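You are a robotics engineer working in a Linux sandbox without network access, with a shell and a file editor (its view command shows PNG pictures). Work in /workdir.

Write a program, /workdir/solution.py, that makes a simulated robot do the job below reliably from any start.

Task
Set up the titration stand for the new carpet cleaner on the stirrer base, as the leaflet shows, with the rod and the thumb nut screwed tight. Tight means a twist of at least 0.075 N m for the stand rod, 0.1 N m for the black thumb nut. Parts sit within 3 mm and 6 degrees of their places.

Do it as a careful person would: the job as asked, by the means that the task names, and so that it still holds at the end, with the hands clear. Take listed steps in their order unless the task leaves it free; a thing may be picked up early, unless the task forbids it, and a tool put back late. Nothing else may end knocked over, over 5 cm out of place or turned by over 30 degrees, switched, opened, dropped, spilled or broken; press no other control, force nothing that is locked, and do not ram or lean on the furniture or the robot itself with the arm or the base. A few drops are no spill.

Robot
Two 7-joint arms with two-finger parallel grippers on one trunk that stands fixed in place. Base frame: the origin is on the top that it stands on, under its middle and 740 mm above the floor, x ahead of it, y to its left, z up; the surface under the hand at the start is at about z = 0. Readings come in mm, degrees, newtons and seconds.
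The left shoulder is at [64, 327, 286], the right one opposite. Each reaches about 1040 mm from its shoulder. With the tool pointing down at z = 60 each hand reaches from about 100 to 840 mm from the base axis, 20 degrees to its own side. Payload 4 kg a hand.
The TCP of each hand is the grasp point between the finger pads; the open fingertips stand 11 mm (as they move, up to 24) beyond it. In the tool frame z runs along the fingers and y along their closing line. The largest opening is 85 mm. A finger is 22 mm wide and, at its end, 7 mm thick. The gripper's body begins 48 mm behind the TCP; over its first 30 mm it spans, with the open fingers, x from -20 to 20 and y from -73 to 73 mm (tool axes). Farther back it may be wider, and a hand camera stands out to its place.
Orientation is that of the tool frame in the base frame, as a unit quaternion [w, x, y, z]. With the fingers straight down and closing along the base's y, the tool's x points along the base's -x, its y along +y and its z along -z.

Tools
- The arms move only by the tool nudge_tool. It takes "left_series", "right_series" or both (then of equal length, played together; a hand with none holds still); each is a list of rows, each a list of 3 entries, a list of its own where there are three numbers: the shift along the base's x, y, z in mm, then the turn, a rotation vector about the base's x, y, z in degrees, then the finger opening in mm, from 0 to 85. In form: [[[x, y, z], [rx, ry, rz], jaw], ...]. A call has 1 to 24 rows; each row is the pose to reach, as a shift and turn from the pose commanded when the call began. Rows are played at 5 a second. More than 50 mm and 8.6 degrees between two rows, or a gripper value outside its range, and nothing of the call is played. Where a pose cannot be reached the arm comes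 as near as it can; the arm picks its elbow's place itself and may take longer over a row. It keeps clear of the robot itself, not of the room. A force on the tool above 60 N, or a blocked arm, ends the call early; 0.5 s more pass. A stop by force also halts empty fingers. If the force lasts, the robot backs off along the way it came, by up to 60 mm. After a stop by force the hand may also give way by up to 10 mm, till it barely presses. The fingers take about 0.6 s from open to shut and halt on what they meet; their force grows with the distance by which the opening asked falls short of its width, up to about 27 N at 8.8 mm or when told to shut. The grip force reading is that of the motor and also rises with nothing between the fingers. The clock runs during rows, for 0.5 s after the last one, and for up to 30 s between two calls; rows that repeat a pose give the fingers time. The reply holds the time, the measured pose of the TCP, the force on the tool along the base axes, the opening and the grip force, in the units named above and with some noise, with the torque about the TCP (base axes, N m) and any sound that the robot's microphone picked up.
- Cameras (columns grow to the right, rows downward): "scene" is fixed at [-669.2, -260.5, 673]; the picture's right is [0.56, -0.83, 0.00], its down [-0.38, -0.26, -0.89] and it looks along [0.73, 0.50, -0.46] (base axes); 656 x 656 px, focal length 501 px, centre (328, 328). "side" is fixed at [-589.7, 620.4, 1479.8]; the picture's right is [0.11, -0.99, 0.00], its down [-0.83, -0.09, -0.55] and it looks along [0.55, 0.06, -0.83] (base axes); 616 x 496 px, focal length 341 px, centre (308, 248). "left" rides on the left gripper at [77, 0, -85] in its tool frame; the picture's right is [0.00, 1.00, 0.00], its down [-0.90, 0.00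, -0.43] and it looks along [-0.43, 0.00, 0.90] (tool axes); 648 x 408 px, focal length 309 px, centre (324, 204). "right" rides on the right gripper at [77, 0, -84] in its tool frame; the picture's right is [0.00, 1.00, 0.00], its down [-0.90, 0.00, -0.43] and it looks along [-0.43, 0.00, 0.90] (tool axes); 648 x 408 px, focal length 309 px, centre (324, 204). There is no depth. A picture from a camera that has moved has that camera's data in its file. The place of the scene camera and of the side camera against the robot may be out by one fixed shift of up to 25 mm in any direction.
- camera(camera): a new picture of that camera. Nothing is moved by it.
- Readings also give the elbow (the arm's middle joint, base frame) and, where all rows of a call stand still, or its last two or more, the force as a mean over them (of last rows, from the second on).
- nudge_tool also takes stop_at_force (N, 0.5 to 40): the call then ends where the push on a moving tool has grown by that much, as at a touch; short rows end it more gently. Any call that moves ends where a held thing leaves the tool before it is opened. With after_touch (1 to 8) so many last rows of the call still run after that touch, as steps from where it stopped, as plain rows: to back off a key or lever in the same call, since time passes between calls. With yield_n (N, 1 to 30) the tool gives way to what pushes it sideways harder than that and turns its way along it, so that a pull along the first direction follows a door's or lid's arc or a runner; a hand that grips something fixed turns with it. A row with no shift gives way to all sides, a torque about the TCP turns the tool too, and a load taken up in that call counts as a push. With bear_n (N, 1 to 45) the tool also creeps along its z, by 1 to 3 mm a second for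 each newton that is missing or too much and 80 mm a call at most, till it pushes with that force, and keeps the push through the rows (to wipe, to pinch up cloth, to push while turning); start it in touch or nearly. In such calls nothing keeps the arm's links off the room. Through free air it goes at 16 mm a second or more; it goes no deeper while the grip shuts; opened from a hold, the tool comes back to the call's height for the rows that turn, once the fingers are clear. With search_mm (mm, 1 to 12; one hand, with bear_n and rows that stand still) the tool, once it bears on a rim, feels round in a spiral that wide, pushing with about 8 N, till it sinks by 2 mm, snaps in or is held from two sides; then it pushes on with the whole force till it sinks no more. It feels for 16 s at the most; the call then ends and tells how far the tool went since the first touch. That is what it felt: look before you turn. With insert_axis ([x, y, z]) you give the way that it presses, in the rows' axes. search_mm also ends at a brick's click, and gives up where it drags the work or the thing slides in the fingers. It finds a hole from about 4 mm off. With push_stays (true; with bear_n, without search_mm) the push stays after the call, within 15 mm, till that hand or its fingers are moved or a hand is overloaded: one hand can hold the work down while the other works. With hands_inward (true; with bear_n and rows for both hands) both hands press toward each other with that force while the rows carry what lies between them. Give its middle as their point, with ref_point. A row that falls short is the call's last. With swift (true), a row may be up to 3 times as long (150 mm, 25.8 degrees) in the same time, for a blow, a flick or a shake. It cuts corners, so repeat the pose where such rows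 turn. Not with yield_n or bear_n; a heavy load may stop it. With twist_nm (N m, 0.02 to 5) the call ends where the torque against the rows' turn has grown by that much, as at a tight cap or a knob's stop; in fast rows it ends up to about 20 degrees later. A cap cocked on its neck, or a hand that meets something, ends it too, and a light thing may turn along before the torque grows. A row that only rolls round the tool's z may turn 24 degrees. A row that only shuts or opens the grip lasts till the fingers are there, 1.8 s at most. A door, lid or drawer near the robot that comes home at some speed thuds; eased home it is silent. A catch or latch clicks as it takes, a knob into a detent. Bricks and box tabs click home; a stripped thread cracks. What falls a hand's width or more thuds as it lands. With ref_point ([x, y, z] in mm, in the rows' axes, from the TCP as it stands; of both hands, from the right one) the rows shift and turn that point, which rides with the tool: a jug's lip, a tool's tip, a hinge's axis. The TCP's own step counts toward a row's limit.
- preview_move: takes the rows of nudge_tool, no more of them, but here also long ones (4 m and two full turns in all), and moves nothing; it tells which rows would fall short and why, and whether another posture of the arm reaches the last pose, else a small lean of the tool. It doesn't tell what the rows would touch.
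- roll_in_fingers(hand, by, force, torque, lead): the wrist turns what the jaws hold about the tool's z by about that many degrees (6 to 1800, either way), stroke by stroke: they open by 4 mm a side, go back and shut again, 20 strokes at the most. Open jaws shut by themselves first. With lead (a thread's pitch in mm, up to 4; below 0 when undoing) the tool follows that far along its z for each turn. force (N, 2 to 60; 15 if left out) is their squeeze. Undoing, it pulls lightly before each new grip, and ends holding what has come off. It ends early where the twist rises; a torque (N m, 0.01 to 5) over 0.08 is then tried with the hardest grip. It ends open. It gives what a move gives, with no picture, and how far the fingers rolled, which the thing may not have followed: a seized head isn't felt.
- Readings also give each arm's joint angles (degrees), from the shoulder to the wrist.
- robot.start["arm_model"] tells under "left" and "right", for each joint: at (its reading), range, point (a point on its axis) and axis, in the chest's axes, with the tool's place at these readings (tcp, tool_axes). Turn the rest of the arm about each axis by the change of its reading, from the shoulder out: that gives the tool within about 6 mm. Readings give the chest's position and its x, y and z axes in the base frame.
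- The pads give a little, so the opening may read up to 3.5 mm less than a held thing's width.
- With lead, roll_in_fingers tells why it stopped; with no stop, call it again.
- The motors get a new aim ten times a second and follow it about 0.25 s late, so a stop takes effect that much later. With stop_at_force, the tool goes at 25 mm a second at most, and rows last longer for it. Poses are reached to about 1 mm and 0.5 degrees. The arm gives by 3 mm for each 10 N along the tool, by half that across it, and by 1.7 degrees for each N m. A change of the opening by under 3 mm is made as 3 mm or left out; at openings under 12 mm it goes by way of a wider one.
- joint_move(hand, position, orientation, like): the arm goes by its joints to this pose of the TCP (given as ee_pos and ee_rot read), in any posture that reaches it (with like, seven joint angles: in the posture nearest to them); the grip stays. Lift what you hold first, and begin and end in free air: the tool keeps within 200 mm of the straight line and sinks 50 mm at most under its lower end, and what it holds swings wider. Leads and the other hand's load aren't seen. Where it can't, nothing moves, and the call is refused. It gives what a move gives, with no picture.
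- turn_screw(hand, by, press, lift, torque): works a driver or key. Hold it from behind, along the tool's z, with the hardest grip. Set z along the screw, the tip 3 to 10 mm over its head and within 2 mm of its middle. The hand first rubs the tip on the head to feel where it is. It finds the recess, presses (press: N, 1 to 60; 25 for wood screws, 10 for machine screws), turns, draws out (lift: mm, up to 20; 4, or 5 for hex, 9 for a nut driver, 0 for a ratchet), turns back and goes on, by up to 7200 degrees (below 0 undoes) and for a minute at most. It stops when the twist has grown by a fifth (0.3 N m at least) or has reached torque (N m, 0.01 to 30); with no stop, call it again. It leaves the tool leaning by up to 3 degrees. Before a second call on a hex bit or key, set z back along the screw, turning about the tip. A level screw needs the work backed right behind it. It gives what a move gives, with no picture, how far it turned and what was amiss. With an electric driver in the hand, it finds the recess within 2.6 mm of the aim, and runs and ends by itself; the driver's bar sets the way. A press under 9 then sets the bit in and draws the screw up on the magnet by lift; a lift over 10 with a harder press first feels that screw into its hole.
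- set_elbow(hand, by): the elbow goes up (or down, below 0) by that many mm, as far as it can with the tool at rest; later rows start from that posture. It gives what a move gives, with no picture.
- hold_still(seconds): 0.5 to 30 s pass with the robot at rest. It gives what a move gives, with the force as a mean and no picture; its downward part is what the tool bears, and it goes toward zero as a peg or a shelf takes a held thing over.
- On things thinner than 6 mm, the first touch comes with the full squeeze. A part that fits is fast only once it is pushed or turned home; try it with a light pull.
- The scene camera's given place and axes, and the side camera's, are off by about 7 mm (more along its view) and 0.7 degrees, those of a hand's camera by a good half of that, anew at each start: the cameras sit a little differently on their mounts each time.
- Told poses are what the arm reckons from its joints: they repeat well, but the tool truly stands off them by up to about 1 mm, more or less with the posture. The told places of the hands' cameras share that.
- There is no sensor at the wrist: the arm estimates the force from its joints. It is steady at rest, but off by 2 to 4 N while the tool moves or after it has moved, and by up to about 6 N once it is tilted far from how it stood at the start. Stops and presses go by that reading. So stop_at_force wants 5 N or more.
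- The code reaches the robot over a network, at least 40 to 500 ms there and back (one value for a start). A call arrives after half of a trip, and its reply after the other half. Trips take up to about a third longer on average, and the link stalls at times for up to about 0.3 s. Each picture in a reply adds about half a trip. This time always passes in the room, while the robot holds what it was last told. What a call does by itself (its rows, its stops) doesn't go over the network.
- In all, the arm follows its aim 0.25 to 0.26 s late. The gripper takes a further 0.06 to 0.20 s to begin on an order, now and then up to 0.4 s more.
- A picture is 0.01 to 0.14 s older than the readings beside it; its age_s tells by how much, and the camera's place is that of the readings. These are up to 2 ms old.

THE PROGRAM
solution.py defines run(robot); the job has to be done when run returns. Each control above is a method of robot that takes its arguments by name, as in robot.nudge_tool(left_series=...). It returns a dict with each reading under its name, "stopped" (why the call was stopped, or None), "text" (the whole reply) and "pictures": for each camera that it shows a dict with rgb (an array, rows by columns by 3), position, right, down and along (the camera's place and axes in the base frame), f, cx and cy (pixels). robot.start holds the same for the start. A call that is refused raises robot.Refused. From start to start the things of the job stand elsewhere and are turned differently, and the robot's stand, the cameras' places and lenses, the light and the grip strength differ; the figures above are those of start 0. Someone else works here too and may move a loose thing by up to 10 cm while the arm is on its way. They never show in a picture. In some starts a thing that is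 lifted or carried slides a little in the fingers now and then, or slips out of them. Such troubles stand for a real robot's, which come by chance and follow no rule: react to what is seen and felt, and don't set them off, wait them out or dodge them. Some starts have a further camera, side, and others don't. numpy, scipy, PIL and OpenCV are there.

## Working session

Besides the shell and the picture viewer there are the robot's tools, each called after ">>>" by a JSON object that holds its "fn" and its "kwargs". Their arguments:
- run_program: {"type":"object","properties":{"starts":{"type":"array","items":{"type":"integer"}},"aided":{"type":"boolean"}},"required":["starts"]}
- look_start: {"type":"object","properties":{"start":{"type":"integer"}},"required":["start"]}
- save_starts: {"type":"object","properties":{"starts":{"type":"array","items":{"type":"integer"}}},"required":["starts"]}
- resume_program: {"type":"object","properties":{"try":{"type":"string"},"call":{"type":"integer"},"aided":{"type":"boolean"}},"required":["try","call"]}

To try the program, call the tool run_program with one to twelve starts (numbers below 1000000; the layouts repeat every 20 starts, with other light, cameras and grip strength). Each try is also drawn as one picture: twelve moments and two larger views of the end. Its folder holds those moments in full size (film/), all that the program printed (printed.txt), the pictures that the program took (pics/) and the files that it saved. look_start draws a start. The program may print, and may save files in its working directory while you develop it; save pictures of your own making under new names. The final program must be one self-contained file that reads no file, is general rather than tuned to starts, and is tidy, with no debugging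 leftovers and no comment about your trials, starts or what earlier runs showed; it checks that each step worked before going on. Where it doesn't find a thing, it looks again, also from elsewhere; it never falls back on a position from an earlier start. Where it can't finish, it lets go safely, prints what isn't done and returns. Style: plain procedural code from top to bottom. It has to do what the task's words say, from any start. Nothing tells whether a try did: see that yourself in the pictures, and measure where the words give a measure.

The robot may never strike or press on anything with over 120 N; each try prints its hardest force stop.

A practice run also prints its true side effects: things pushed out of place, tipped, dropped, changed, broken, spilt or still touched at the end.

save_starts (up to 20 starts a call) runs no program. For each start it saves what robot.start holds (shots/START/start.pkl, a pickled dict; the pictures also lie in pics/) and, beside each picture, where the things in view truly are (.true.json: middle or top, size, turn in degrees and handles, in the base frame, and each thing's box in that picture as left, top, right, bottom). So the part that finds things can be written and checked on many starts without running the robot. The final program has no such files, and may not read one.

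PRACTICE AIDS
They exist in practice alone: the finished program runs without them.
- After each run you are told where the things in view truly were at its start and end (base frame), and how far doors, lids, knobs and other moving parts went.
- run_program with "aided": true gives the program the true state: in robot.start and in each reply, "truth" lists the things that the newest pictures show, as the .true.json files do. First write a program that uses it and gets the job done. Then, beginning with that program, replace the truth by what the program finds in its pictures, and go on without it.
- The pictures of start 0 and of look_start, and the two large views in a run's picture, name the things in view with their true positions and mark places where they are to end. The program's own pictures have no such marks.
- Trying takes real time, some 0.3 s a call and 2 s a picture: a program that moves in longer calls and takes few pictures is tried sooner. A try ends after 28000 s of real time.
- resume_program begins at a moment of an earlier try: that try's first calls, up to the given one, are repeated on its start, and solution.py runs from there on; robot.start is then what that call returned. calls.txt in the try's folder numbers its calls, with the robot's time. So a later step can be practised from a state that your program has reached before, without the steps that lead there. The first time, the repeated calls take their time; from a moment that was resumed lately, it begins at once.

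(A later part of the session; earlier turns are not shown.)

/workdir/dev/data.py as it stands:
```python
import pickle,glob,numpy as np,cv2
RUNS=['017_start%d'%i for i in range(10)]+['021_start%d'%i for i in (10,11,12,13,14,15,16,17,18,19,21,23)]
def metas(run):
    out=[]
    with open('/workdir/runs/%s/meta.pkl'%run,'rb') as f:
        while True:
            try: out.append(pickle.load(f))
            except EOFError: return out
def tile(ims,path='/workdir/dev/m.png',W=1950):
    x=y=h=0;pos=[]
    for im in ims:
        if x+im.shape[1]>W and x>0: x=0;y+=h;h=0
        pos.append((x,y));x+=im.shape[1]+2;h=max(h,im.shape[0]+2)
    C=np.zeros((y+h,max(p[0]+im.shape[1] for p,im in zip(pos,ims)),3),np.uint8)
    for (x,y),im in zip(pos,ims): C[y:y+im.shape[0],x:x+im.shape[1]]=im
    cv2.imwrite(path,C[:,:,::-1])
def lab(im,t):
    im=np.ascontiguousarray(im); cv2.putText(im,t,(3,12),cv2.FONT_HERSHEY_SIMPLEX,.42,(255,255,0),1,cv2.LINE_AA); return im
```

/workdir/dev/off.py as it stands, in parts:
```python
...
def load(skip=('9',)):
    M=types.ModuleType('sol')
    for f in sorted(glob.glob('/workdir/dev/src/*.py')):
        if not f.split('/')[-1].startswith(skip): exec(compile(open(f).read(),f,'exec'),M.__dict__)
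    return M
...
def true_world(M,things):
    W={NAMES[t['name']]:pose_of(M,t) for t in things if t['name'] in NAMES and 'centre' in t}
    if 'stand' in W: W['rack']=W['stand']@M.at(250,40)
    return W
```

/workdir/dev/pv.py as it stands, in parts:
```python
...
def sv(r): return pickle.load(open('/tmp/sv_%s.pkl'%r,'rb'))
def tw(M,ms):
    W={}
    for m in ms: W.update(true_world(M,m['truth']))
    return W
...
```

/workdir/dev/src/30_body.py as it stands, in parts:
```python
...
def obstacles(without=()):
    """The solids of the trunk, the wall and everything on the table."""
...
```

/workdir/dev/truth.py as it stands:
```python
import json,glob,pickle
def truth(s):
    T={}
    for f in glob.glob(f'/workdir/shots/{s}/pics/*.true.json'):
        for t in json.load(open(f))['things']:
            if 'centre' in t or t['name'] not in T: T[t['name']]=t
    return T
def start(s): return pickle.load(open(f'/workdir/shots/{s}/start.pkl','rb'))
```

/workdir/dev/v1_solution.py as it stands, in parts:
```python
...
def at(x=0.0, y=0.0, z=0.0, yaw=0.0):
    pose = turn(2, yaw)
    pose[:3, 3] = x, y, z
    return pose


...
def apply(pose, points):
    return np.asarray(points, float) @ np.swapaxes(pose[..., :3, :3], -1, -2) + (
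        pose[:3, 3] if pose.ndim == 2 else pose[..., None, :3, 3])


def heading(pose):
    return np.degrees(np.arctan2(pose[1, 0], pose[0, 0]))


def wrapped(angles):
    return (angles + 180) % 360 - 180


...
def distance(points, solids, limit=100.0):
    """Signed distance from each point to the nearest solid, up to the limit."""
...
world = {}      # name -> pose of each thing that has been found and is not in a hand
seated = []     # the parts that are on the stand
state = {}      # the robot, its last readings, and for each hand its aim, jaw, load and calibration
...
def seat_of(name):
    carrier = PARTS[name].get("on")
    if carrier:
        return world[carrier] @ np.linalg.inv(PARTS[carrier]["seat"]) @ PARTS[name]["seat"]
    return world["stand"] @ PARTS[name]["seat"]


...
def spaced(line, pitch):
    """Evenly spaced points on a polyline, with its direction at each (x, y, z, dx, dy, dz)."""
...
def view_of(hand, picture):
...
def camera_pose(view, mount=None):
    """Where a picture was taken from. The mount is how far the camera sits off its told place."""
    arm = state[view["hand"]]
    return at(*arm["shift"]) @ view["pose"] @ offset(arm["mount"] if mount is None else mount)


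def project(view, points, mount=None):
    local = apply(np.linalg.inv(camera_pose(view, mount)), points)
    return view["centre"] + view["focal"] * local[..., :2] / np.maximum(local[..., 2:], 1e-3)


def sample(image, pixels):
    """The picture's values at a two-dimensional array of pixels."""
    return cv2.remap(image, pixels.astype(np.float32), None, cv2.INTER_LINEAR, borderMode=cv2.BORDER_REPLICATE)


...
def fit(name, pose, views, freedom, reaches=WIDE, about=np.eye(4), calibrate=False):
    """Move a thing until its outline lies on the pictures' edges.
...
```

```bash
cd /workdir; for r in 022_start1 022_start5 022_start11; do echo == $r; grep -E "hold|TROUBLE|arrival" runs/$r/log.txt | cut -c1-150 | awk '{print}' | head -60; done
```

```text
== 022_start1
 194.8     hold stand rod 0.75 op 12.0 [0.  0.1 0. ] err [-1.1 -0.2  0. ] yaw 0 tilt 0
 196.9     hold stand rod 0.80 op 12.0 [-0.   0.1 -0.3] err [-1.1  0.3 -0. ] yaw -0 tilt 0
 200.7     hold stand rod 0.84 op 12.0 [-0.   0.3 -1.2] err [-1.  -1.  -1.2] yaw 0 tilt 0
 437.2     hold long red spacer 0.70 op 23.5 [0.  0.4 0. ] err [-0.3 -1.  -0. ] yaw -5 tilt 0
 439.0     hold long red spacer 0.75 op 23.5 [ 0.  -0.5 -1. ] err [ 0.1 -1.2 -0.9] yaw -5 tilt 0
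 446.9     hold long red spacer 0.81 op 23.5 [-0.  -0.4  0.6] err [-0.4  0.3  0.2] yaw -5 tilt 0
 494.9     hold beaker 0.80 op 60.5 [ 0.  -0.6  0. ] err [-0.9 -1.   0. ] yaw 0 tilt 0
 496.8     hold beaker 0.81 op 60.5 [-0.   0.1 -0.8] err [-0.8 -0.2 -0.3] yaw 0 tilt 0
 502.2     hold beaker 0.53 op 60.5 [-0.   0.1  0.8] err [-0.3 -0.2 -0.4] yaw 0 tilt 0
 528.5     hold stir bar nan op 8.4 [-0. -0.  0.] err [-1.1  0.5 -0. ] yaw 0 tilt 0
 530.5     hold stir bar nan op 8.4 [-0. -0. -0.] err [-0.4  0.6 -0.1] yaw -1 tilt 0
 534.6     hold stir bar nan op 8.4 [-0. -0. -0.] err [-0.9 -0.3 -0.3] yaw 0 tilt 0
 565.2     hold electrode head 0.91 op 58.0 [-0.  1.  0.] err [-0.8 -0.2 -0. ] yaw -0 tilt 0
 567.3     hold electrode head 0.88 op 58.0 [-0.  -0.1  0.2] err [ 0.1 -0.5  0.4] yaw -0 tilt 0
 572.1     hold electrode head 0.91 op 58.0 [-0.   0.  -0.1] err [-0.7 -0.7 -0.5] yaw -0 tilt 0
 581.4     hold electrode head 0.92 op 58.0 [-0.  -0.1  0. ] err [-1.2 -0.3 -0.6] yaw 0 tilt 0
 608.8     hold temperature probe 0.71 op 13.7 [0.  0.7 0. ] err [-0.4  1.2  0. ] yaw 0 tilt 0
 610.9     hold temperature probe 0.73 op 13.7 [ 0.  -0.4 -0.2] err [-1.   1.5 -0.6] yaw 0 tilt 0
 617.1     hold temperature probe 0.76 op 13.7 [ 0.  -0.   0.8] err [ 0.2 -0.   1.1] yaw 0 tilt 0
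 647.1     hold pH electrode 0.65 op 17.1 [-0.   0.8  0. ] err [-0.8  0.9  0. ] yaw 0 tilt 0
 649.2     hold pH electrode 0.61 op 17.1 [ 0.  -0.3 -0.4] err [-1.5  1.2 -0.1] yaw 0 tilt 0
 659.2     hold pH electrode 0.47 op 17.1 [ 0.  -0.8  1.8] err [0.4 0.4 1.3] yaw 0 tilt 0
 693.0     hold short black spacer 0.68 op 23.5 [ 0.   0.8 -0. ] err [-0.9  0.1 -0. ] yaw -96 tilt 0
 695.0     hold short black spacer 0.61 op 23.5 [ 0.   0.  -0.3] err [-0.5  0.1 -0.5] yaw -96 tilt 0
 703.1     hold short black spacer 0.75 op 23.5 [-0.  -0.6  0.1] err [-0.1  0.   0. ] yaw -96 tilt 1
 730.4     hold burette 0.76 op 12.0 [-0.   0.1  0. ] err [-0.4  0.3  0. ] yaw 0 tilt 0
 732.1     hold burette 0.75 op 12.0 [-0.   0.1 -0.8] err [-1.1  0.2 -1.1] yaw 0 tilt 0
 736.6     hold burette 0.68 op 12.0 [-0.   0.4  0.4] err [-1.2 -1.  -0.1] yaw 0 tilt 0
 763.9     hold burette arm 0.95 op 30.0 [-0.   0.2 -0. ] err [-0.3 -0.1  0. ] yaw -0 tilt 0
 766.1     hold burette arm 0.87 op 30.0 [-0.   0.2 -0.2] err [-0.1 -0.6  0.2] yaw -0 tilt 0
 774.8     hold burette arm 0.94 op 30.0 [-0.   0.6  0.1] err [-0.7 -0.5  0.3] yaw -0 tilt 0
 801.4     hold thumb nut 0.45 op 29.7 [-0.   0.8 -0. ] err [-1.1 -0.  -0. ] yaw -84 tilt 0
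 803.3     hold thumb nut 0.51 op 29.7 [-0.  -0.2  1. ] err [-0.3  0.2  0.6] yaw -84 tilt 0
 808.0     hold thumb nut 0.48 op 29.7 [ 0.  -0.1 -0.7] err [-0.4  0.   0.4] yaw -85 tilt 0
1037.4     hold funnel 0.86 op 34.7 [-0.   0.6  0. ] err [-1.2  1.2  0. ] yaw 0 tilt 1
1038.8     hold funnel 0.87 op 34.7 [-0.  -0.2  0.2] err [-1.   0.9  0.6] yaw 0 tilt 1
1044.2     hold funnel 0.81 op 34.7 [0.  0.2 0.4] err [-0.6  0.4  0.5] yaw 0 tilt 1
1076.1     hold yellow vial 0.77 op 24.9 [ 0.  -0.9  0. ] err [-0.8 -0.5 -0. ] yaw 53 tilt 0
1077.9     hold yellow vial 0.71 op 24.9 [-0.  -0.1 -0.3] err [-0.7 -0.6 -0. ] yaw 53 tilt 0
1086.7     hold yellow vial 0.67 op 24.9 [0.  1.  0.7] err [-0.8 -0.5  0.2] yaw 53 tilt 1
1116.7     hold green vial 0.66 op 24.9 [-0.  -0.7  0. ] err [-0.7 -0.4  0. ] yaw -69 tilt 0
1118.5     hold green vial 0.66 op 24.9 [ 0.   0.1 -0.3] err [-0.4 -0.4 -0.1] yaw -69 tilt 0
1127.4     hold green vial 0.79 op 24.9 [ 0.   1.4 -0.1] err [-0.2 -0.5 -0.4] yaw -69 tilt 0
== 022_start5
 173.8     hold stand rod 0.73 op 12.2 [ 0.  -1.5  0. ] err [ 1.  -0.2 -0. ] yaw -0 tilt 0
 175.7     hold stand rod 0.80 op 12.2 [-0.   0.9 -0.6] err [ 0.4  0.1 -0.4] yaw -0 tilt 0
 179.3     hold stand rod 0.80 op 12.2 [ 0.   0.7 -0.5] err [ 0.1  0.4 -1.2] yaw -0 tilt 0
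 418.5     hold long red spacer 0.78 op 23.9 [0.  0.4 0. ] err [-0.3  0.8 -0. ] yaw -70 tilt 0
 420.2     hold long red spacer 0.78 op 23.9 [ 0.   0.1 -1.2] err [ 0.3  0.1 -1.2] yaw -70 tilt 0
 426.6     hold long red spacer 0.82 op 23.9 [ 0.  -0.7  0.6] err [ 1.1  0.1 -1. ] yaw -71 tilt 0
 470.4     hold beaker 0.87 op 60.4 [0.  0.4 0. ] err [0.6 0.9 0. ] yaw -1 tilt 0
 472.1     hold beaker 0.85 op 60.4 [-0.   0.2  0.2] err [ 0.8  0.7 -0.1] yaw -1 tilt 0
 474.8     hold beaker 0.52 op 60.4 [ 0.   0.3 -0.4] err [ 0.2  0.3 -0.4] yaw -1 tilt 0
 497.4     hold stir bar nan op 8.4 [-0.  0.  0.] err [-1.2  0.6  0. ] yaw -180 tilt 1
 499.4     hold stir bar nan op 8.4 [-0.  0.  0.] err [-0.3  0.2  0.9] yaw -180 tilt 1
 503.5     hold stir bar nan op 8.4 [ 0. -0.  0.] err [-1.   0.1 -0.1] yaw -180 tilt 1
 528.8     hold electrode head 0.91 op 58.1 [ 0.  -1.3  0. ] err [ 0.8  0.4 -0. ] yaw -0 tilt 0
 530.4   arrival left 12.990479681861755 0.22241565671992922 stopped in row 6 (left hand): the held thing left the tool; the commanded pose is now the
 530.4 TROUBLE electrode head the left hand did not get where it was sent
 547.6 TROUBLE electrode head the electrode head is not where it was
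 568.8     hold electrode head 0.66 op 58.1 [ 0.  -1.3  0. ] err [0.7 0.1 0. ] yaw 0 tilt 0
 570.7     hold electrode head 0.79 op 58.1 [ 0.  -0.1  0.5] err [ 0.6 -0.1  1.2] yaw 0 tilt 0
 578.1     hold electrode head 0.92 op 58.1 [ 0.   0.5 -0.5] err [-0.3  0.9  0.3] yaw -0 tilt 0
 609.8     hold temperature probe 0.48 op 13.7 [-0.  -1.4  0. ] err [ 0.4  0.5 -0. ] yaw -0 tilt 0
 611.7     hold temperature probe 0.77 op 13.7 [-0.   0.3 -0.7] err [ 0.2 -0.2 -0.1] yaw -0 tilt 0
 617.0     hold temperature probe 0.77 op 13.7 [ 0.   1.1 -0.9] err [-0.1  0.9 -1. ] yaw -1 tilt 0
 645.5     hold pH electrode 0.65 op 17.1 [ 0.  -0.9  0. ] err [0.3 0.4 0. ] yaw -0 tilt 0
 647.5     hold pH electrode 0.57 op 17.1 [ 0.  -0.3  0.4] err [1.1 0.2 0.2] yaw -0 tilt 0
 657.7     hold pH electrode 0.49 op 17.1 [-0.   1.4 -0.3] err [-1.1  0.2  0.2] yaw 0 tilt 0
 686.4     hold short black spacer 0.65 op 23.9 [-0.   1.1  0. ] err [ 0.3 -0.   0. ] yaw -70 tilt 0
 688.1     hold short black spacer 0.80 op 23.9 [-0.   0.3 -0. ] err [ 0.1 -0.2 -0.5] yaw -70 tilt 0
 692.9     hold short black spacer 0.67 op 23.9 [ 0.  -1.2 -0.6] err [ 0.   0.6 -0.3] yaw -69 tilt 0
 719.1     hold burette 0.83 op 12.2 [-0.  -0.2  0. ] err [0.4 0.8 0. ] yaw -1 tilt 0
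 720.7     hold burette 0.84 op 12.2 [ 0.  -0.2  0.1] err [0.6 0.5 0.6] yaw -1 tilt 0
 724.6     hold burette 0.76 op 12.2 [ 0.   0.  -0.1] err [ 0.3  0.3 -0.4] yaw -1 tilt 0
 749.9     hold burette arm 0.91 op 30.0 [ 0.  -0.4  0. ] err [0.1 0.4 0. ] yaw -180 tilt 0
 751.9     hold burette arm 0.85 op 30.0 [-0.  -0.1 -0.8] err [ 0.   0.4 -0.1] yaw -180 tilt 0
 756.1     hold burette arm 0.85 op 30.0 [ 0.   0.3 -0.1] err [-0.3  0.2 -0.5] yaw -180 tilt 0
 796.3     hold thumb nut 0.67 op 30.0 [0. 1. 0.] err [-0.4  0.4  0. ] yaw -176 tilt 0
 798.0     hold thumb nut 0.54 op 30.0 [0.  0.2 0.3] err [-0.6 -0.1  0.1] yaw -176 tilt 0
 802.5     hold thumb nut 0.62 op 28.9 [-0.  -0.2 -0.7] err [ 0.4 -0.  -0.2] yaw -166 tilt 0
1035.8     hold funnel 0.90 op 35.0 [ 0. -1.  0.] err [ 0.4 -0.2  0. ] yaw -0 tilt 1
1037.1     hold funnel 0.85 op 35.0 [ 0.   0.3 -0.3] err [-0.1  0.9  0.5] yaw -0 tilt 1
1041.5     hold funnel 0.81 op 35.0 [-0.   0.4  0.5] err [0.4 0.3 0.4] yaw -0 tilt 1
1063.0     hold yellow vial 0.75 op 24.7 [-0.   0.6  0. ] err [0.1 0.  0. ] yaw 152 tilt 0
1064.8     hold yellow vial 0.75 op 24.7 [-0.   0.4 -0.3] err [ 0.  -0.3 -0.2] yaw 152 tilt 0
1075.9     hold yellow vial 0.75 op 24.7 [-0.  -1.8  1.1] err [-0.  -0.6  0.9] yaw 152 tilt 0
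1104.1     hold green vial 0.84 op 24.7 [ 0.   0.7 -0. ] err [-0.7  0.3 -1. ] yaw -156 tilt 0
1105.8     hold green vial 0.75 op 24.3 [-0.  -0.3 -0.9] err [ 0.1  0.2 -0.2] yaw -156 tilt 1
1109.1     hold green vial 0.59 op 24.3 [-0.   0.6  0.6] err [ 0.7  0.1 -0.2] yaw -156 tilt 1
== 022_start11
 183.7     hold stand rod 0.71 op 11.9 [-0.  -0.3  0. ] err [0.3 0.  0. ] yaw 0 tilt 0
 185.9     hold stand rod 0.87 op 11.9 [-0.   0.3 -0. ] err [-0.3  0.3 -0.5] yaw 0 tilt 0
 189.8     hold stand rod 0.83 op 11.9 [ 0.  -0.7 -0.9] err [-1.3  0.5 -1.4] yaw -0 tilt 0
 426.7     hold long red spacer 0.76 op 23.4 [ 0.  -0.1  0. ] err [-0.5  1.5  0. ] yaw -69 tilt 0
 428.9     hold long red spacer 0.82 op 23.4 [ 0.  -0.  -0.4] err [ 0.3  1.7 -1.2] yaw -69 tilt 0
 433.1     hold long red spacer 0.68 op 23.4 [-0.  -0.6  2.1] err [ 0.8 -0.1  2. ] yaw -69 tilt 0
 470.3 TROUBLE beaker the beaker is not where it was
 482.9     hold beaker 0.75 op 60.5 [-0.   0.1  0. ] err [0.1 0.4 0. ] yaw 0 tilt 0
 485.0     hold beaker 0.68 op 60.5 [ 0.  -0.  -0.4] err [-0.   0.3  0.1] yaw 0 tilt 0
 493.5     hold beaker 0.46 op 59.8 [-0.  -0.1  1.7] err [-0.4 -1.3  1.5] yaw 3 tilt 0
 527.0     hold stir bar nan op 8.4 [0. 0. 0.] err [1.1 0.3 0. ] yaw 0 tilt 0
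 528.8   arrival right 41.63722303260668 0.12057535448726919 stopped in row 4 (right hand): the held thing left the tool; the commanded pose is now th
 528.8 TROUBLE stir bar the right hand did not get where it was sent
 557.8     hold stir bar nan op 8.4 [0. 0. 0.] err [1.  0.2 0. ] yaw 0 tilt 0
 560.1     hold stir bar nan op 8.4 [-0.  0. -0.] err [ 1.3 -0.3  0.7] yaw 0 tilt 0
 563.9     hold stir bar nan op 8.4 [ 0. -0.  0.] err [0.8 0.7 0.2] yaw -0 tilt 0
 589.4     hold electrode head 0.91 op 58.1 [-0.   0.7 -0. ] err [0.1 1.6 0. ] yaw 0 tilt 0
 591.6     hold electrode head 0.75 op 58.1 [-0.   0.3  0.5] err [-0.5  1.1  0.9] yaw 1 tilt 0
 600.1     hold electrode head 0.90 op 58.1 [-0.  -2.3 -0.2] err [0.1 0.3 0.4] yaw -0 tilt 0
 635.0     hold temperature probe 0.69 op 13.6 [ 0.  -0.6  0. ] err [ 0.1 -0.8  0. ] yaw 0 tilt 0
 637.3     hold temperature probe 0.75 op 13.6 [ 0.   0.2 -0.1] err [-0.4 -1.   0.5] yaw 0 tilt 0
 643.0     hold temperature probe 0.75 op 13.6 [-0.   0.3 -0.9] err [-0.3  0.4 -0.8] yaw -0 tilt 0
 674.6     hold pH electrode 0.65 op 17.1 [ 0. -0.  0.] err [-0.1 -0.  -0. ] yaw 0 tilt 0
 676.8     hold pH electrode 0.66 op 17.1 [ 0.  -0.4 -0.2] err [ 0.1  0.6 -0.4] yaw 0 tilt 0
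 687.7     hold pH electrode 0.51 op 17.1 [ 0.   0.2 -0.9] err [-1.3 -1.  -1.3] yaw -0 tilt 0
 716.6     hold short black spacer 0.69 op 23.4 [0.  0.8 0. ] err [0.7 0.5 0. ] yaw 51 tilt 0
 718.7     hold short black spacer 0.75 op 23.4 [ 0.  -0.4  0.1] err [ 0.3  0.8 -0.1] yaw 51 tilt 0
 723.9     hold short black spacer 0.62 op 23.4 [ 0.  -0.8  0.3] err [ 0.8 -0.5  0.4] yaw 51 tilt 0
 752.3     hold burette 0.82 op 11.9 [ 0.  -0.4 -0. ] err [-0.1  0.6  0. ] yaw -1 tilt 0
 754.1     hold burette 0.75 op 11.9 [ 0.   0.5 -0.6] err [ 0.3 -0.4  0.5] yaw -1 tilt 0
 758.6     hold burette 0.70 op 11.9 [-0.  -0.7  1. ] err [ 0.8  0.6 -0.1] yaw -1 tilt 0
 784.5     hold burette arm 0.90 op 30.1 [-0.   0.8  0. ] err [-0.1  0.8  0. ] yaw 180 tilt 0
 786.8     hold burette arm 0.85 op 30.1 [-0.  -0.1 -0.4] err [-0.8  0.1 -0. ] yaw 180 tilt 0
 791.4     hold burette arm 0.66 op 30.1 [-0.  -1.3  0.7] err [ 0.9 -0.2  0.3] yaw -180 tilt 0
 830.3     hold thumb nut 0.60 op 28.0 [-0.  -0.7 -0. ] err [0.9 0.5 0. ] yaw -112 tilt 0
 832.4     hold thumb nut 0.53 op 28.0 [-0.   0.  -0.1] err [0.4 0.8 0.4] yaw -112 tilt 0
 840.1     hold thumb nut 0.53 op 28.0 [-0.  0. -1.] err [ 1.2 -0.4 -1. ] yaw -111 tilt 0
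1080.6     hold funnel 0.79 op 34.6 [-0.  -0.7 -0. ] err [ 0.1 -0.4  0. ] yaw 0 tilt 0
1082.3     hold funnel 0.84 op 34.6 [-0.   0.1 -0.2] err [-0.4 -0.5 -0. ] yaw -0 tilt 0
1087.6     hold funnel 0.81 op 34.6 [0.  0.1 0.2] err [-0.1  0.8  0.4] yaw 0 tilt 1
1112.3     hold yellow vial 0.76 op 24.5 [-0.  -0.4  0. ] err [-0.3  0.2  0. ] yaw -70 tilt 0
1114.4     hold yellow vial 0.56 op 24.5 [ 0.  -0.4  0.1] err [ 0.3 -0.3  0.6] yaw -70 tilt 0
1123.1     hold yellow vial 0.67 op 24.5 [ 0.   0.5 -1. ] err [-0.9 -1.1  1.5] yaw -71 tilt 0
1154.2     hold green vial 0.73 op 24.8 [-0.  0.  0.] err [-0.5  0.6  0. ] yaw -119 tilt 0
1156.2     hold green vial 0.69 op 24.8 [0.  0.2 0.1] err [-0.6  0.9  0.3] yaw -119 tilt 0
1159.7     hold green vial 0.67 op 24.5 [ 0.   0.5 -1.7] err [0.7 0.9 0.1] yaw -117 tilt 0
```

```bash
mkdir -p /tmp/w && cd /workdir/dev && cat > /tmp/w/b1.py <<'E'
import sys; sys.path.insert(0,'/workdir/dev')
from off import *; from data import *
M=load(); M.note=lambda *a:None; M.miss=lambda *a:''
def setup(m):
    M.world.clear(); M.world.update(m['world']); M.seated[:]=m['seated']
    M.state.update(clutter=85)
    for h in M.HANDS: M.state[h]=dict(mount=m['cal'][h][0],shift=m['cal'][h][1],load=m['load'] if h==m['hand'] else None,jaw=m['opening'])
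    from scipy.spatial.transform import Rotation
    x,y,z,w=Rotation.from_matrix(m['tool'][:3,:3]).as_quat()
    R={m['hand']+'_ee_pos':m['tool'][:3,3],m['hand']+'_ee_rot':[w,x,y,z],m['hand']+'_opening':m['opening']}
    for h in M.HANDS: R[h+'_joint angles']=m['joints'][h]
    M.state['readings']=R
    v=M.view_of(m['hand'],m['pic'])
    return v
def bar_views():
    for run in ['025_start2','025_start5','025_start16','025_start19']:
        for m in metas(run):
            if m['tag'].startswith('look_into') or m['caller']=='look_into_beaker':
                yield run,m
if __name__=='__main__':
    ims=[];cnt={}
    for run,m in bar_views():
        cnt[run]=cnt.get(run,0)+1
        if cnt[run] not in (1,2,5,9,12): continue
        v=setup(m); c=M.project(v,M.seat_of('stir bar')[:3,3]); x,y=int(c[0]),int(c[1])
        im=m['pic']['rgb'][max(0,y-60):y+60,x-60:x+60]
        ims.append(lab(cv2.resize(im,None,fx=3,fy=3,interpolation=cv2.INTER_CUBIC),'%s %d h%.0f'%(run,cnt[run],M.camera_pose(v)[2,3])))
    print(cnt); tile(ims,W=1850)
E
python3 /tmp/w/b1.py
```

```text
{'025_start2': 54, '025_start5': 38, '025_start16': 44, '025_start19': 35}
```

View /workdir/dev/m.png

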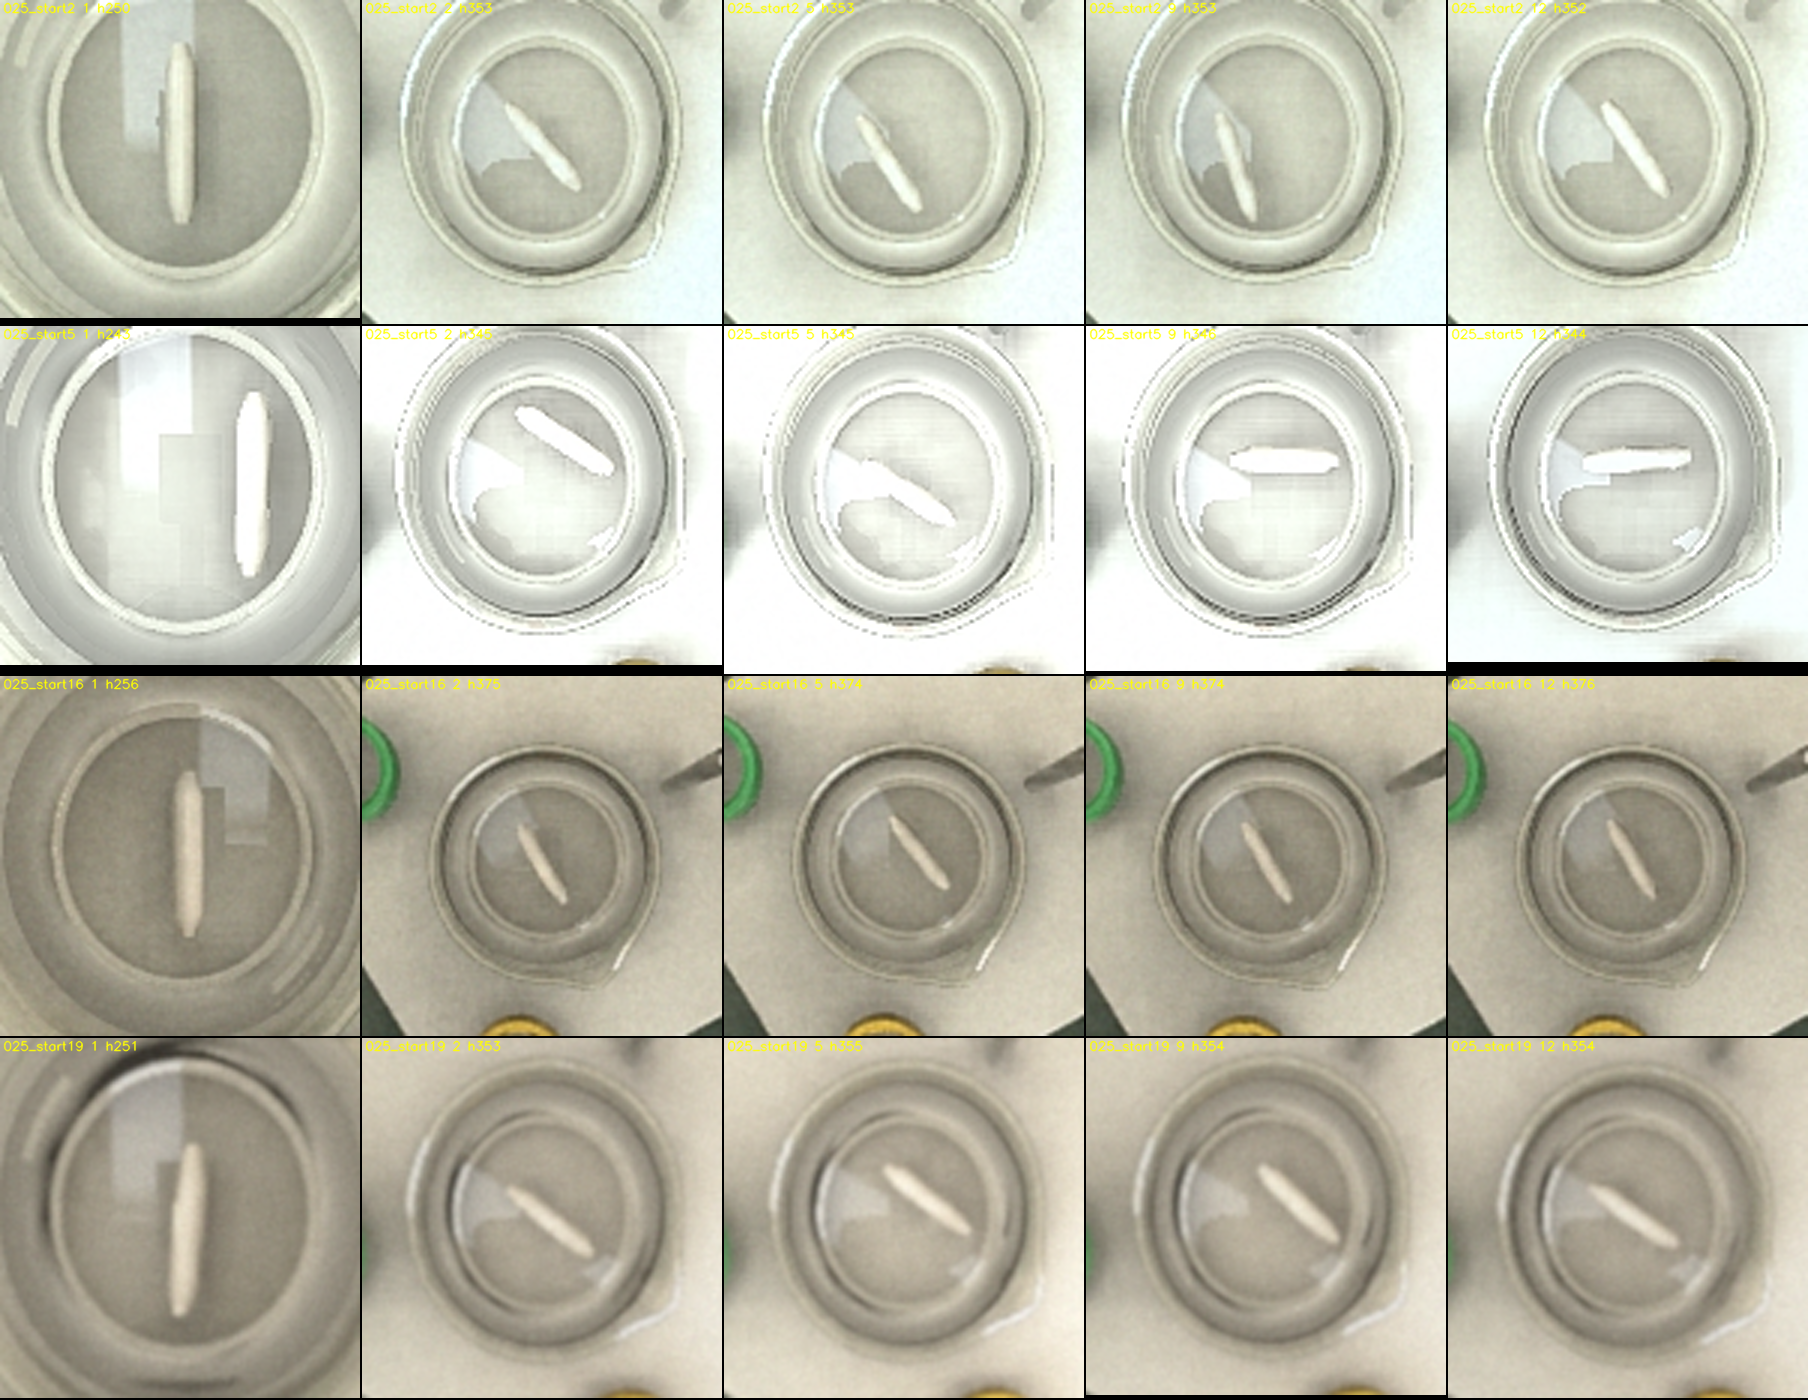

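```bash
cd /workdir/dev && cat > /tmp/w/b2.py <<'E'
import sys; sys.path.insert(0,'/tmp/w')
from b1 import *
import pickle
acc={}
D=[]
for run,m in bar_views():
    v=setup(m); W=true_world(M,m['truth'] or [])
    t=[t for t in m['truth'] if t['name']=='large stir bar']
    if not t or 'stand' not in W: continue
    t=t[0]
    # truth in the estimated stand frame
    pose,sup=M.fit('stand',M.world['stand'],[v],(1,1,0,0,0,.5),M.NARROW)
    M.world['stand']=pose
    bar=pose@np.linalg.inv(W['stand'])@M.at(t['centre'][0],t['centre'][1],49,t['yaw'])
    D.append((run,m['t'],v,pose,bar,dict(M.state[m['hand']]),t))
    g=np.stack(np.meshgrid(np.arange(-22,22.1,.25),np.arange(-10,10.1,.25),[4.]),-1)[:,:,0]
    im=M.sample(v['image'],M.project(v,M.apply(bar,g)))
    acc.setdefault((run,m['load'] is None),[]).append(im)
print(D[0][-1],D[5][-1])
pickle.dump(D,open('/tmp/w/bars.pkl','wb'))
ims=[]
for k,a in acc.items():
    a=np.mean(a,0); a=(a-a.min())/(a.max()-a.min())*255
    ims.append(lab(cv2.resize(a.astype(np.uint8),None,fx=2.5,fy=2.5),str(k)))
    b=a.mean(-1); print(k,'across',b[:,70:106].mean(1)[16:65:2].round(),'\n along',b[38:43].mean(0)[8:48:2].round(),b[38:43].mean(0)[::-1][8:48:2].round())
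tile(ims,W=1800)
E
python3 /tmp/w/b2.py
```

```text
{'name': 'large stir bar', 'centre': [295.0, -95.0, 53.0], 'size': [29.0, 8.0, 8.0], 'yaw': -90.0, 'tilt': 0, 'foot_top_z': [49.0, 57.0]} {'name': 'large stir bar', 'centre': [284.0, -94.0, 53.0], 'size': [29.0, 8.0, 8.0], 'yaw': -109.0, 'tilt': 0, 'foot_top_z': [49.0, 57.0]}
('025_start2', True) across [148. 132. 109. 108. 132. 162. 190. 210. 220. 224. 220. 201. 180. 152. 108.  60.  34.  42.  53.  60.  64.  68.  73.  79.  86.] 
 along [173. 175. 175. 175. 175. 175. 176. 177. 174. 157. 140. 137. 141. 150. 165. 174. 178. 181. 183. 186.] [ 65.  67.  67.  69.  71.  72.  73.  75.  76.  80.  96. 113. 126. 137. 146. 151. 152. 153. 155. 158.]
('025_start2', False) across [ 49.  48.  47.  51.  66.  98. 142. 184. 215. 231. 237. 234. 223. 202. 171. 132.  94.  66.  52.  49.  50.  54.  58.  62.  67.] 
 along [123. 124. 122. 120. 118. 118. 119. 122. 128. 140. 155. 168. 176. 181. 187. 192. 199. 204. 209. 212.] [103.  96.  89.  80.  70.  59.  51.  47.  55.  77. 108. 138. 159. 172. 180. 188. 194. 199. 203. 206.]
('025_start5', True) across [ 40.  37.  35.  33.  32.  31.  29.  50. 125. 200. 238. 250. 253. 254. 254. 254. 254. 253. 226. 154. 113. 111. 122. 132. 140.] 
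 along [214. 172. 113.  77.  69.  72.  78.  85.  91. 103. 141. 190. 212. 220. 228. 236. 241. 244. 247. 248.] [116.  92.  92.  99. 102. 103. 101. 101. 102. 147. 207. 230. 238. 244. 248. 251. 252. 252. 252. 252.]
('025_start5', False) across [ 59.  49.  41.  32.  27.  34.  66. 124. 184. 226. 245. 251. 252. 253. 252. 249. 235. 203. 156. 114.  97.  98. 105. 111. 117.] 
 along [133. 130. 124. 116. 107. 100.  93.  89.  97. 123. 165. 203. 226. 238. 243. 246. 248. 250. 250. 251.] [148. 140. 135. 132. 128. 126. 123. 123. 131. 155. 189. 217. 232. 240. 244. 246. 249. 250. 251. 252.]
('025_start16', True) across [ 57.  53.  47.  42.  43.  54.  81. 111. 138. 162. 184. 205. 214. 215. 211. 200. 176. 132.  93.  78.  77.  80.  80.  79.  79.] 
 along [ 54.  54.  54.  55.  56.  56.  56.  56.  62.  85. 119. 139. 148. 158. 168. 178. 190. 201. 210. 216.] [ 58.  57.  56.  55.  56.  57.  60.  62.  60.  72. 103. 129. 145. 154. 163. 172. 181. 190. 196. 200.]
('025_start16', False) across [ 40.  37.  35.  36.  43.  56.  77. 105. 135. 165. 190. 208. 215. 211. 196. 171. 139. 108.  83.  68.  62.  63.  65.  68.  71.] 
 along [ 45.  45.  46.  45.  45.  44.  45.  50.  62.  83. 110. 140. 164. 180. 190. 194. 197. 200. 202. 204.] [ 97.  99. 100. 102. 104. 105. 107. 112. 120. 131. 145. 156. 165. 170. 175. 179. 185. 191. 196. 201.]
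('025_start19', True) across [ 80.  73.  68.  70.  87. 122. 164. 196. 215. 222. 221. 216. 205. 189. 167. 141. 110.  79.  52.  36.  32.  35.  40.  46.  51.] 
 along [ 78.  79.  78.  77.  76.  77.  76.  77.  84. 103. 129. 151. 162. 167. 171. 175. 178. 181. 185. 189.] [ 33.  30.  29.  29.  27.  25.  25.  32.  49.  77. 111. 143. 162. 167. 168. 170. 175. 181. 187. 192.]
('025_start19', False) across [ 59.  58.  60.  69.  86. 113. 145. 177. 203. 219. 225. 223. 213. 195. 170. 140. 108.  79.  57.  43.  37.  37.  39.  43.  48.] 
 along [ 71.  73.  75.  76.  76.  77.  80.  86.  96. 111. 126. 141. 153. 162. 170. 177. 183. 189. 194. 197.] [ 84.  80.  76.  72.  67.  63.  60.  63.  72.  89. 111. 134. 154. 170. 181. 188. 192. 196. 198. 200.]
```

View /workdir/dev/m.png

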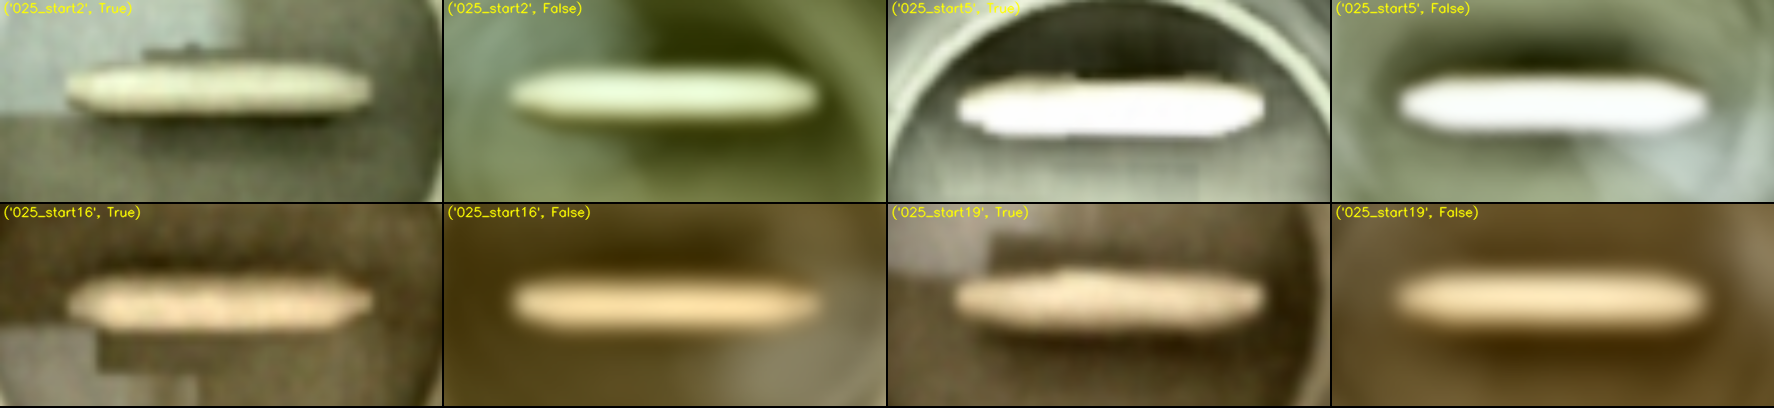

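```bash
cd /workdir/dev && cat > /tmp/w/b3.py <<'E'
import sys; sys.path.insert(0,'/tmp/w')
from b1 import *
import pickle,itertools
D=pickle.load(open('/tmp/w/bars.pkl','rb'))
at,turn,apply,row=M.at,M.turn,M.apply,M.row
def run_(half,gap,scale,tip):
    side=np.array([[15.2,tip,4],[9.5,half,4],[-9.5,half,4],[-15.2,tip,4]])
    line=np.vstack([side,side*[-1,-1,1],side[:1]])
    pts=M.spaced(line,1.5); inward=pts[:,[4,3,5]]*[-1,1,0]
    # the two ends
    P=np.vstack([pts[:,:3]]+[[[15.2,0,4],[-15.2,0,4]]]*3); N=np.vstack([inward]+[[[-1,0,0],[1,0,0]]]*3)
    out={}
    for run,t,v,stand,bar,arm,tt in D:
        M.state[v['hand']]=arm; M.world['stand']=stand
        seat=M.seat_of('stir bar'); B=np.log(v['image'].mean(-1)+6)
        def score(poses):
            i,o=(M.sample(B,M.project(v,apply(poses,P+s*N))) for s in (gap,-gap))
            return np.tanh((i-o)/scale).mean(-1)
        steps=np.arange(-22.,23)
        poses=np.array([at(x,y) for x in steps for y in steps])[:,None]@turn(2,np.arange(-90.,90,6))
        poses=seat@poses[np.linalg.norm(apply(poses,row((-13,13),0,0,2)),axis=-1).max(-1)<24.5]
        s=score(poses); best=poses[s.argmax()]
        far=np.linalg.norm(poses[:,:2,3]-best[:2,3],axis=1)>7
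        fine=np.arange(-1,1.1,.25)
        poses=(best@np.array([at(x,y) for x in fine for y in fine])[:,None]@turn(2,np.arange(-5.,5.1,.5))).reshape(-1,4,4)
        f=score(poses); best=poses[f.argmax()]
        e=np.linalg.inv(bar)@best
        out.setdefault(run,[]).append((e[0,3],e[1,3],M.wrapped(2*M.heading(e))/2,f.max(),s[far].max()))
    return out
for cfg in [(2.8,1.2,.06,.9),(2.8,1.2,.12,.9),(2.8,.8,.06,.9),(2.8,1.6,.12,.9)]:
    out=run_(*cfg); print(cfg)
    for r,a in out.items():
        a=np.array(a); good=np.hypot(a[:,0],a[:,1])<3.5
        print('  ',r,'bad',(~good).sum(),'mean',a[good,:3].mean(0),'sd',a[good,:3].std(0),'max',np.abs(a[good,:3]).max(0),'score min %.2f'%a[good,3].min(),'other max %.2f'%a[good,4].max(), a[~good,3])
E
time python3 /tmp/w/b3.py
```

```text
(2.8, 1.2, 0.06, 0.9)
   025_start2 bad 0 mean [ 0.12 -0.7   0.29] sd [0.51 0.4  1.  ] max [1.2  1.41 2.5 ] score min 0.94 other max 0.82 []
   025_start5 bad 0 mean [-0.16  0.2  -0.08] sd [0.36 0.29 0.96] max [0.97 0.83 2.5 ] score min 0.77 other max 0.75 []
   025_start16 bad 0 mean [-0.33 -0.23  0.61] sd [0.5  0.37 1.21] max [1.76 1.08 3.5 ] score min 0.95 other max 0.86 []
   025_start19 bad 0 mean [ 0.01 -0.61  0.63] sd [0.57 0.33 0.69] max [1.29 1.38 2.  ] score min 0.98 other max 0.84 []
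(2.8, 1.2, 0.12, 0.9)
   025_start2 bad 0 mean [ 0.12 -0.75  0.41] sd [0.46 0.37 0.9 ] max [0.97 1.41 2.5 ] score min 0.80 other max 0.67 []
   025_start5 bad 0 mean [-0.05  0.23  0.14] sd [0.29 0.28 0.75] max [0.72 0.83 2.  ] score min 0.58 other max 0.62 []
   025_start16 bad 0 mean [-0.27 -0.2   0.36] sd [0.46 0.34 0.94] max [1.51 0.84 2.5 ] score min 0.85 other max 0.73 []
   025_start19 bad 0 mean [-0.04 -0.58  0.66] sd [0.5  0.31 0.68] max [1.08 1.38 2.  ] score min 0.90 other max 0.73 []
(2.8, 0.8, 0.06, 0.9)
   025_start2 bad 0 mean [ 0.09 -0.72  0.18] sd [0.45 0.36 0.88] max [0.97 1.42 2.  ] score min 0.90 other max 0.76 []
   025_start5 bad 0 mean [-0.06  0.23 -0.01] sd [0.33 0.3  0.64] max [0.72 0.83 1.5 ] score min 0.75 other max 0.68 []
   025_start16 bad 0 mean [-0.24 -0.23  0.38] sd [0.48 0.38 1.15] max [1.76 1.08 3.  ] score min 0.91 other max 0.80 []
   025_start19 bad 0 mean [-0.05 -0.61  0.59] sd [0.5  0.33 0.64] max [1.31 1.38 2.  ] score min 0.95 other max 0.79 []
(2.8, 1.6, 0.12, 0.9)
   025_start2 bad 0 mean [ 0.17 -0.79  0.47] sd [0.51 0.38 0.93] max [1.22 1.49 2.5 ] score min 0.84 other max 0.71 []
   025_start5 bad 0 mean [-0.16  0.22  0.22] sd [0.37 0.3  1.17] max [0.97 0.78 2.5 ] score min 0.57 other max 0.69 []
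   025_start16 bad 0 mean [-0.38 -0.18  0.48] sd [0.53 0.35 1.01] max [1.72 0.84 3.  ] score min 0.88 other max 0.78 []
   025_start19 bad 0 mean [-0.02 -0.65  0.67] sd [0.62 0.35 0.74] max [1.33 1.38 2.  ] score min 0.93 other max 0.78 []
real	1m26.648s
user	1m21.369s
sys	0m8.839s
```

```bash
cd /workdir/dev && cat /tmp/t9.py; cat truth.py | head -30; ls /workdir/shots | tr '\n' ' '; ls /workdir/shots/0/pics
```

```text
import sys; sys.path.insert(0,'/workdir/dev')
from pv import *
M=load(); M.note=print
for r in RUNS[:20][int(sys.argv[1])::2]:
    setup(M); M.seated.clear(); M.world.update(tw(M,sv(r))); o=[]; t=time.time()
    for n in M.PARTS:
        p=M.plan_to_seat(n)
        if p is None:
            try:
                mv,q,place=M.plan_making_way(n); M.world[mv]=place@M.turn(2,q['turn']); o.append('[WAY %s %.0f]'%(mv,q['cost'])); p=M.plan_to_seat(n)
            except M.Trouble: pass
        o.append('%s:%s'%(n.split()[-1][:4],'%s%.0f/%d%s%s'%(p['hand'][0],p['cost'],p['tilt'],'y%d'%p['point'][0] if p['point'][0] else '','n' if p['opening']<M.PARTS[n]['width']+10 else '') if p else 'NONE'))
        M.world[n]=M.seat_of(n); M.seated.append(n)
    print(r[9:],*o,'%.0fs'%(time.time()-t),flush=True)
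import json,glob,pickle
def truth(s):
    T={}
    for f in glob.glob(f'/workdir/shots/{s}/pics/*.true.json'):
        for t in json.load(open(f))['things']:
            if 'centre' in t or t['name'] not in T: T[t['name']]=t
    return T
def start(s): return pickle.load(open(f'/workdir/shots/{s}/start.pkl','rb'))
0 1 10 11 12 13 14 15 16 17 18 19 2 3 4 5 6 7 8 9 000_left.json
000_left.png
000_left.true.json
000_right.json
000_right.png
000_right.true.json
000_scene.json
000_scene.png
000_scene.true.json
000_side.json
000_side.png
000_side.true.json
```

```bash
cd /workdir/dev && cat pv.py; cat > /tmp/w/p1.py <<'E'
import sys; sys.path.insert(0,'/workdir/dev')
from pv import *
from data import tile,lab
import cv2
M=load(); M.note=print
ims=[]
for r in (RUNS[0],RUNS[8]):
    setup(M); M.seated.clear(); M.world.update(tw(M,sv(r)))
    g=np.stack(np.meshgrid(np.arange(450,-450,-1.),np.arange(450,-250,-1.)),-1)[...,::-1]
    im=np.zeros(g.shape[:2]+(3,),np.uint8)
    sol=M.obstacles()
    for z in (3,15,40,70,100,140,200,330):
        d=M.distance(np.concatenate([g,np.full(g.shape[:2]+(1,),z)],-1),sol,10.)
        im[d<0]=cv2.applyColorMap(np.uint8([[40+z*0.65]]),cv2.COLORMAP_TURBO)[0,0,::-1]
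    for n,p in M.world.items():
        cv2.putText(im,n[-9:],(int(450-p[1,3]),int(450-p[0,3])),0,.4,(255,255,255),1)
    ims.append(im); print({n:(p[:2,3].round().tolist(),round(M.heading(p))) for n,p in M.world.items()})
tile(ims)
E
python3 /tmp/w/p1.py
```

```text
# offline perception harness
import sys; sys.path.insert(0,'/workdir/dev')
from off import *
from data import *
import time
from scipy.spatial.transform import Rotation as Rot
def setup(M):
    M.world.clear(); M.state.clear()
    for h in M.HANDS: M.state[h]=dict(mount=np.zeros(6),shift=np.zeros(3),load=None)
def setreadings(M,m):
    h=m['hand']; x,y,z,w=Rot.from_matrix(m['tool'][:3,:3]).as_quat()
    M.state['readings']={h+'_ee_pos':m['tool'][:3,3],h+'_ee_rot':[w,x,y,z],h+'_opening':m['opening'],**{k+'_joint angles':v for k,v in m['joints'].items()}}
def view(M,m):
    setreadings(M,m); v=M.view_of(m['hand'],m['pic']); v['m']=m; return v
def sv(r): return pickle.load(open('/tmp/sv_%s.pkl'%r,'rb'))
def tw(M,ms):
    W={}
    for m in ms: W.update(true_world(M,m['truth']))
    return W
def err(M,A,B):
    D=np.linalg.inv(B)@A; return np.r_[A[:3,3]-B[:3,3],M.heading(D)]
def draw(M,v,name,pose,s=3,pad=10,t='',gain=None,own=True):
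    eye=M.apply(np.linalg.inv(pose),M.camera_pose(v)[:3,3]); P=M.apply(pose,M.outline(name,eye)[:,:3])
    ok=M.in_sight(v,P,M.screens_for(name)+(M.placed(pose,M.LOOKS[name].get('solids',M.SHAPES[name])) if name!='beaker' else []))
    px=M.project(v,P); lo=np.clip(px.min(0)-pad,0,[640,400]).astype(int); hi=np.clip(px.max(0)+pad,lo+8,[648,408]).astype(int)
    im=v['m']['pic']['rgb'][lo[1]:hi[1],lo[0]:hi[0]]
    if gain: im=np.clip(im*(gain/np.percentile(im,98)),0,255).astype(np.uint8)
    im=cv2.resize(im,None,fx=s,fy=s,interpolation=cv2.INTER_CUBIC)
    for p in (px[ok]-lo+.5)*s-.5: cv2.circle(im,(int(round(p[0]*8)),int(round(p[1]*8))),6,(255,0,255),-1,cv2.LINE_AA,3)
    return lab(im,t)
{'beaker': ([290.0, 344.0], 122), 'stir bar': ([372.0, 148.0], 110), 'long red spacer': ([371.0, 444.0], 64), 'short black spacer': ([314.0, 195.0], 165), 'electrode head': ([516.0, 259.0], -11), 'pH electrode': ([42.0, -177.0], -135), 'temperature probe': ([7.0, -212.0], -135), 'burette': ([113.0, -106.0], -135), 'burette arm': ([420.0, 76.0], -88), 'funnel': ([78.0, -141.0], -135), 'green vial': ([601.0, 325.0], 134), 'yellow vial': ([572.0, 177.0], -90), 'stand rod': ([148.0, -71.0], -135), 'thumb nut': ([44.0, -81.0], 110), 'stand': ([227.0, 63.0], -135), 'leaflet': ([508.0, 62.0], -135), 'rack': ([78.0, -142.0], -135)}
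{'beaker': ([343.0, 226.0], -93), 'stir bar': ([108.0, 3.0], 48), 'long red spacer': ([401.0, 353.0], 13), 'short black spacer': ([195.0, 235.0], -173), 'electrode head': ([494.0, 176.0], -159), 'pH electrode': ([42.0, -177.0], -135), 'temperature probe': ([7.0, -212.0], -135), 'burette': ([113.0, -106.0], -135), 'burette arm': ([420.0, 472.0], -111), 'funnel': ([78.0, -141.0], -135), 'green vial': ([597.0, 200.0], -1), 'yellow vial': ([673.0, 278.0], 119), 'stand rod': ([149.0, -71.0], -135), 'thumb nut': ([374.0, 18.0], 152), 'stand': ([227.0, 63.0], -135), 'leaflet': ([478.0, 27.0], -136), 'rack': ([78.0, -142.0], -135)}
```

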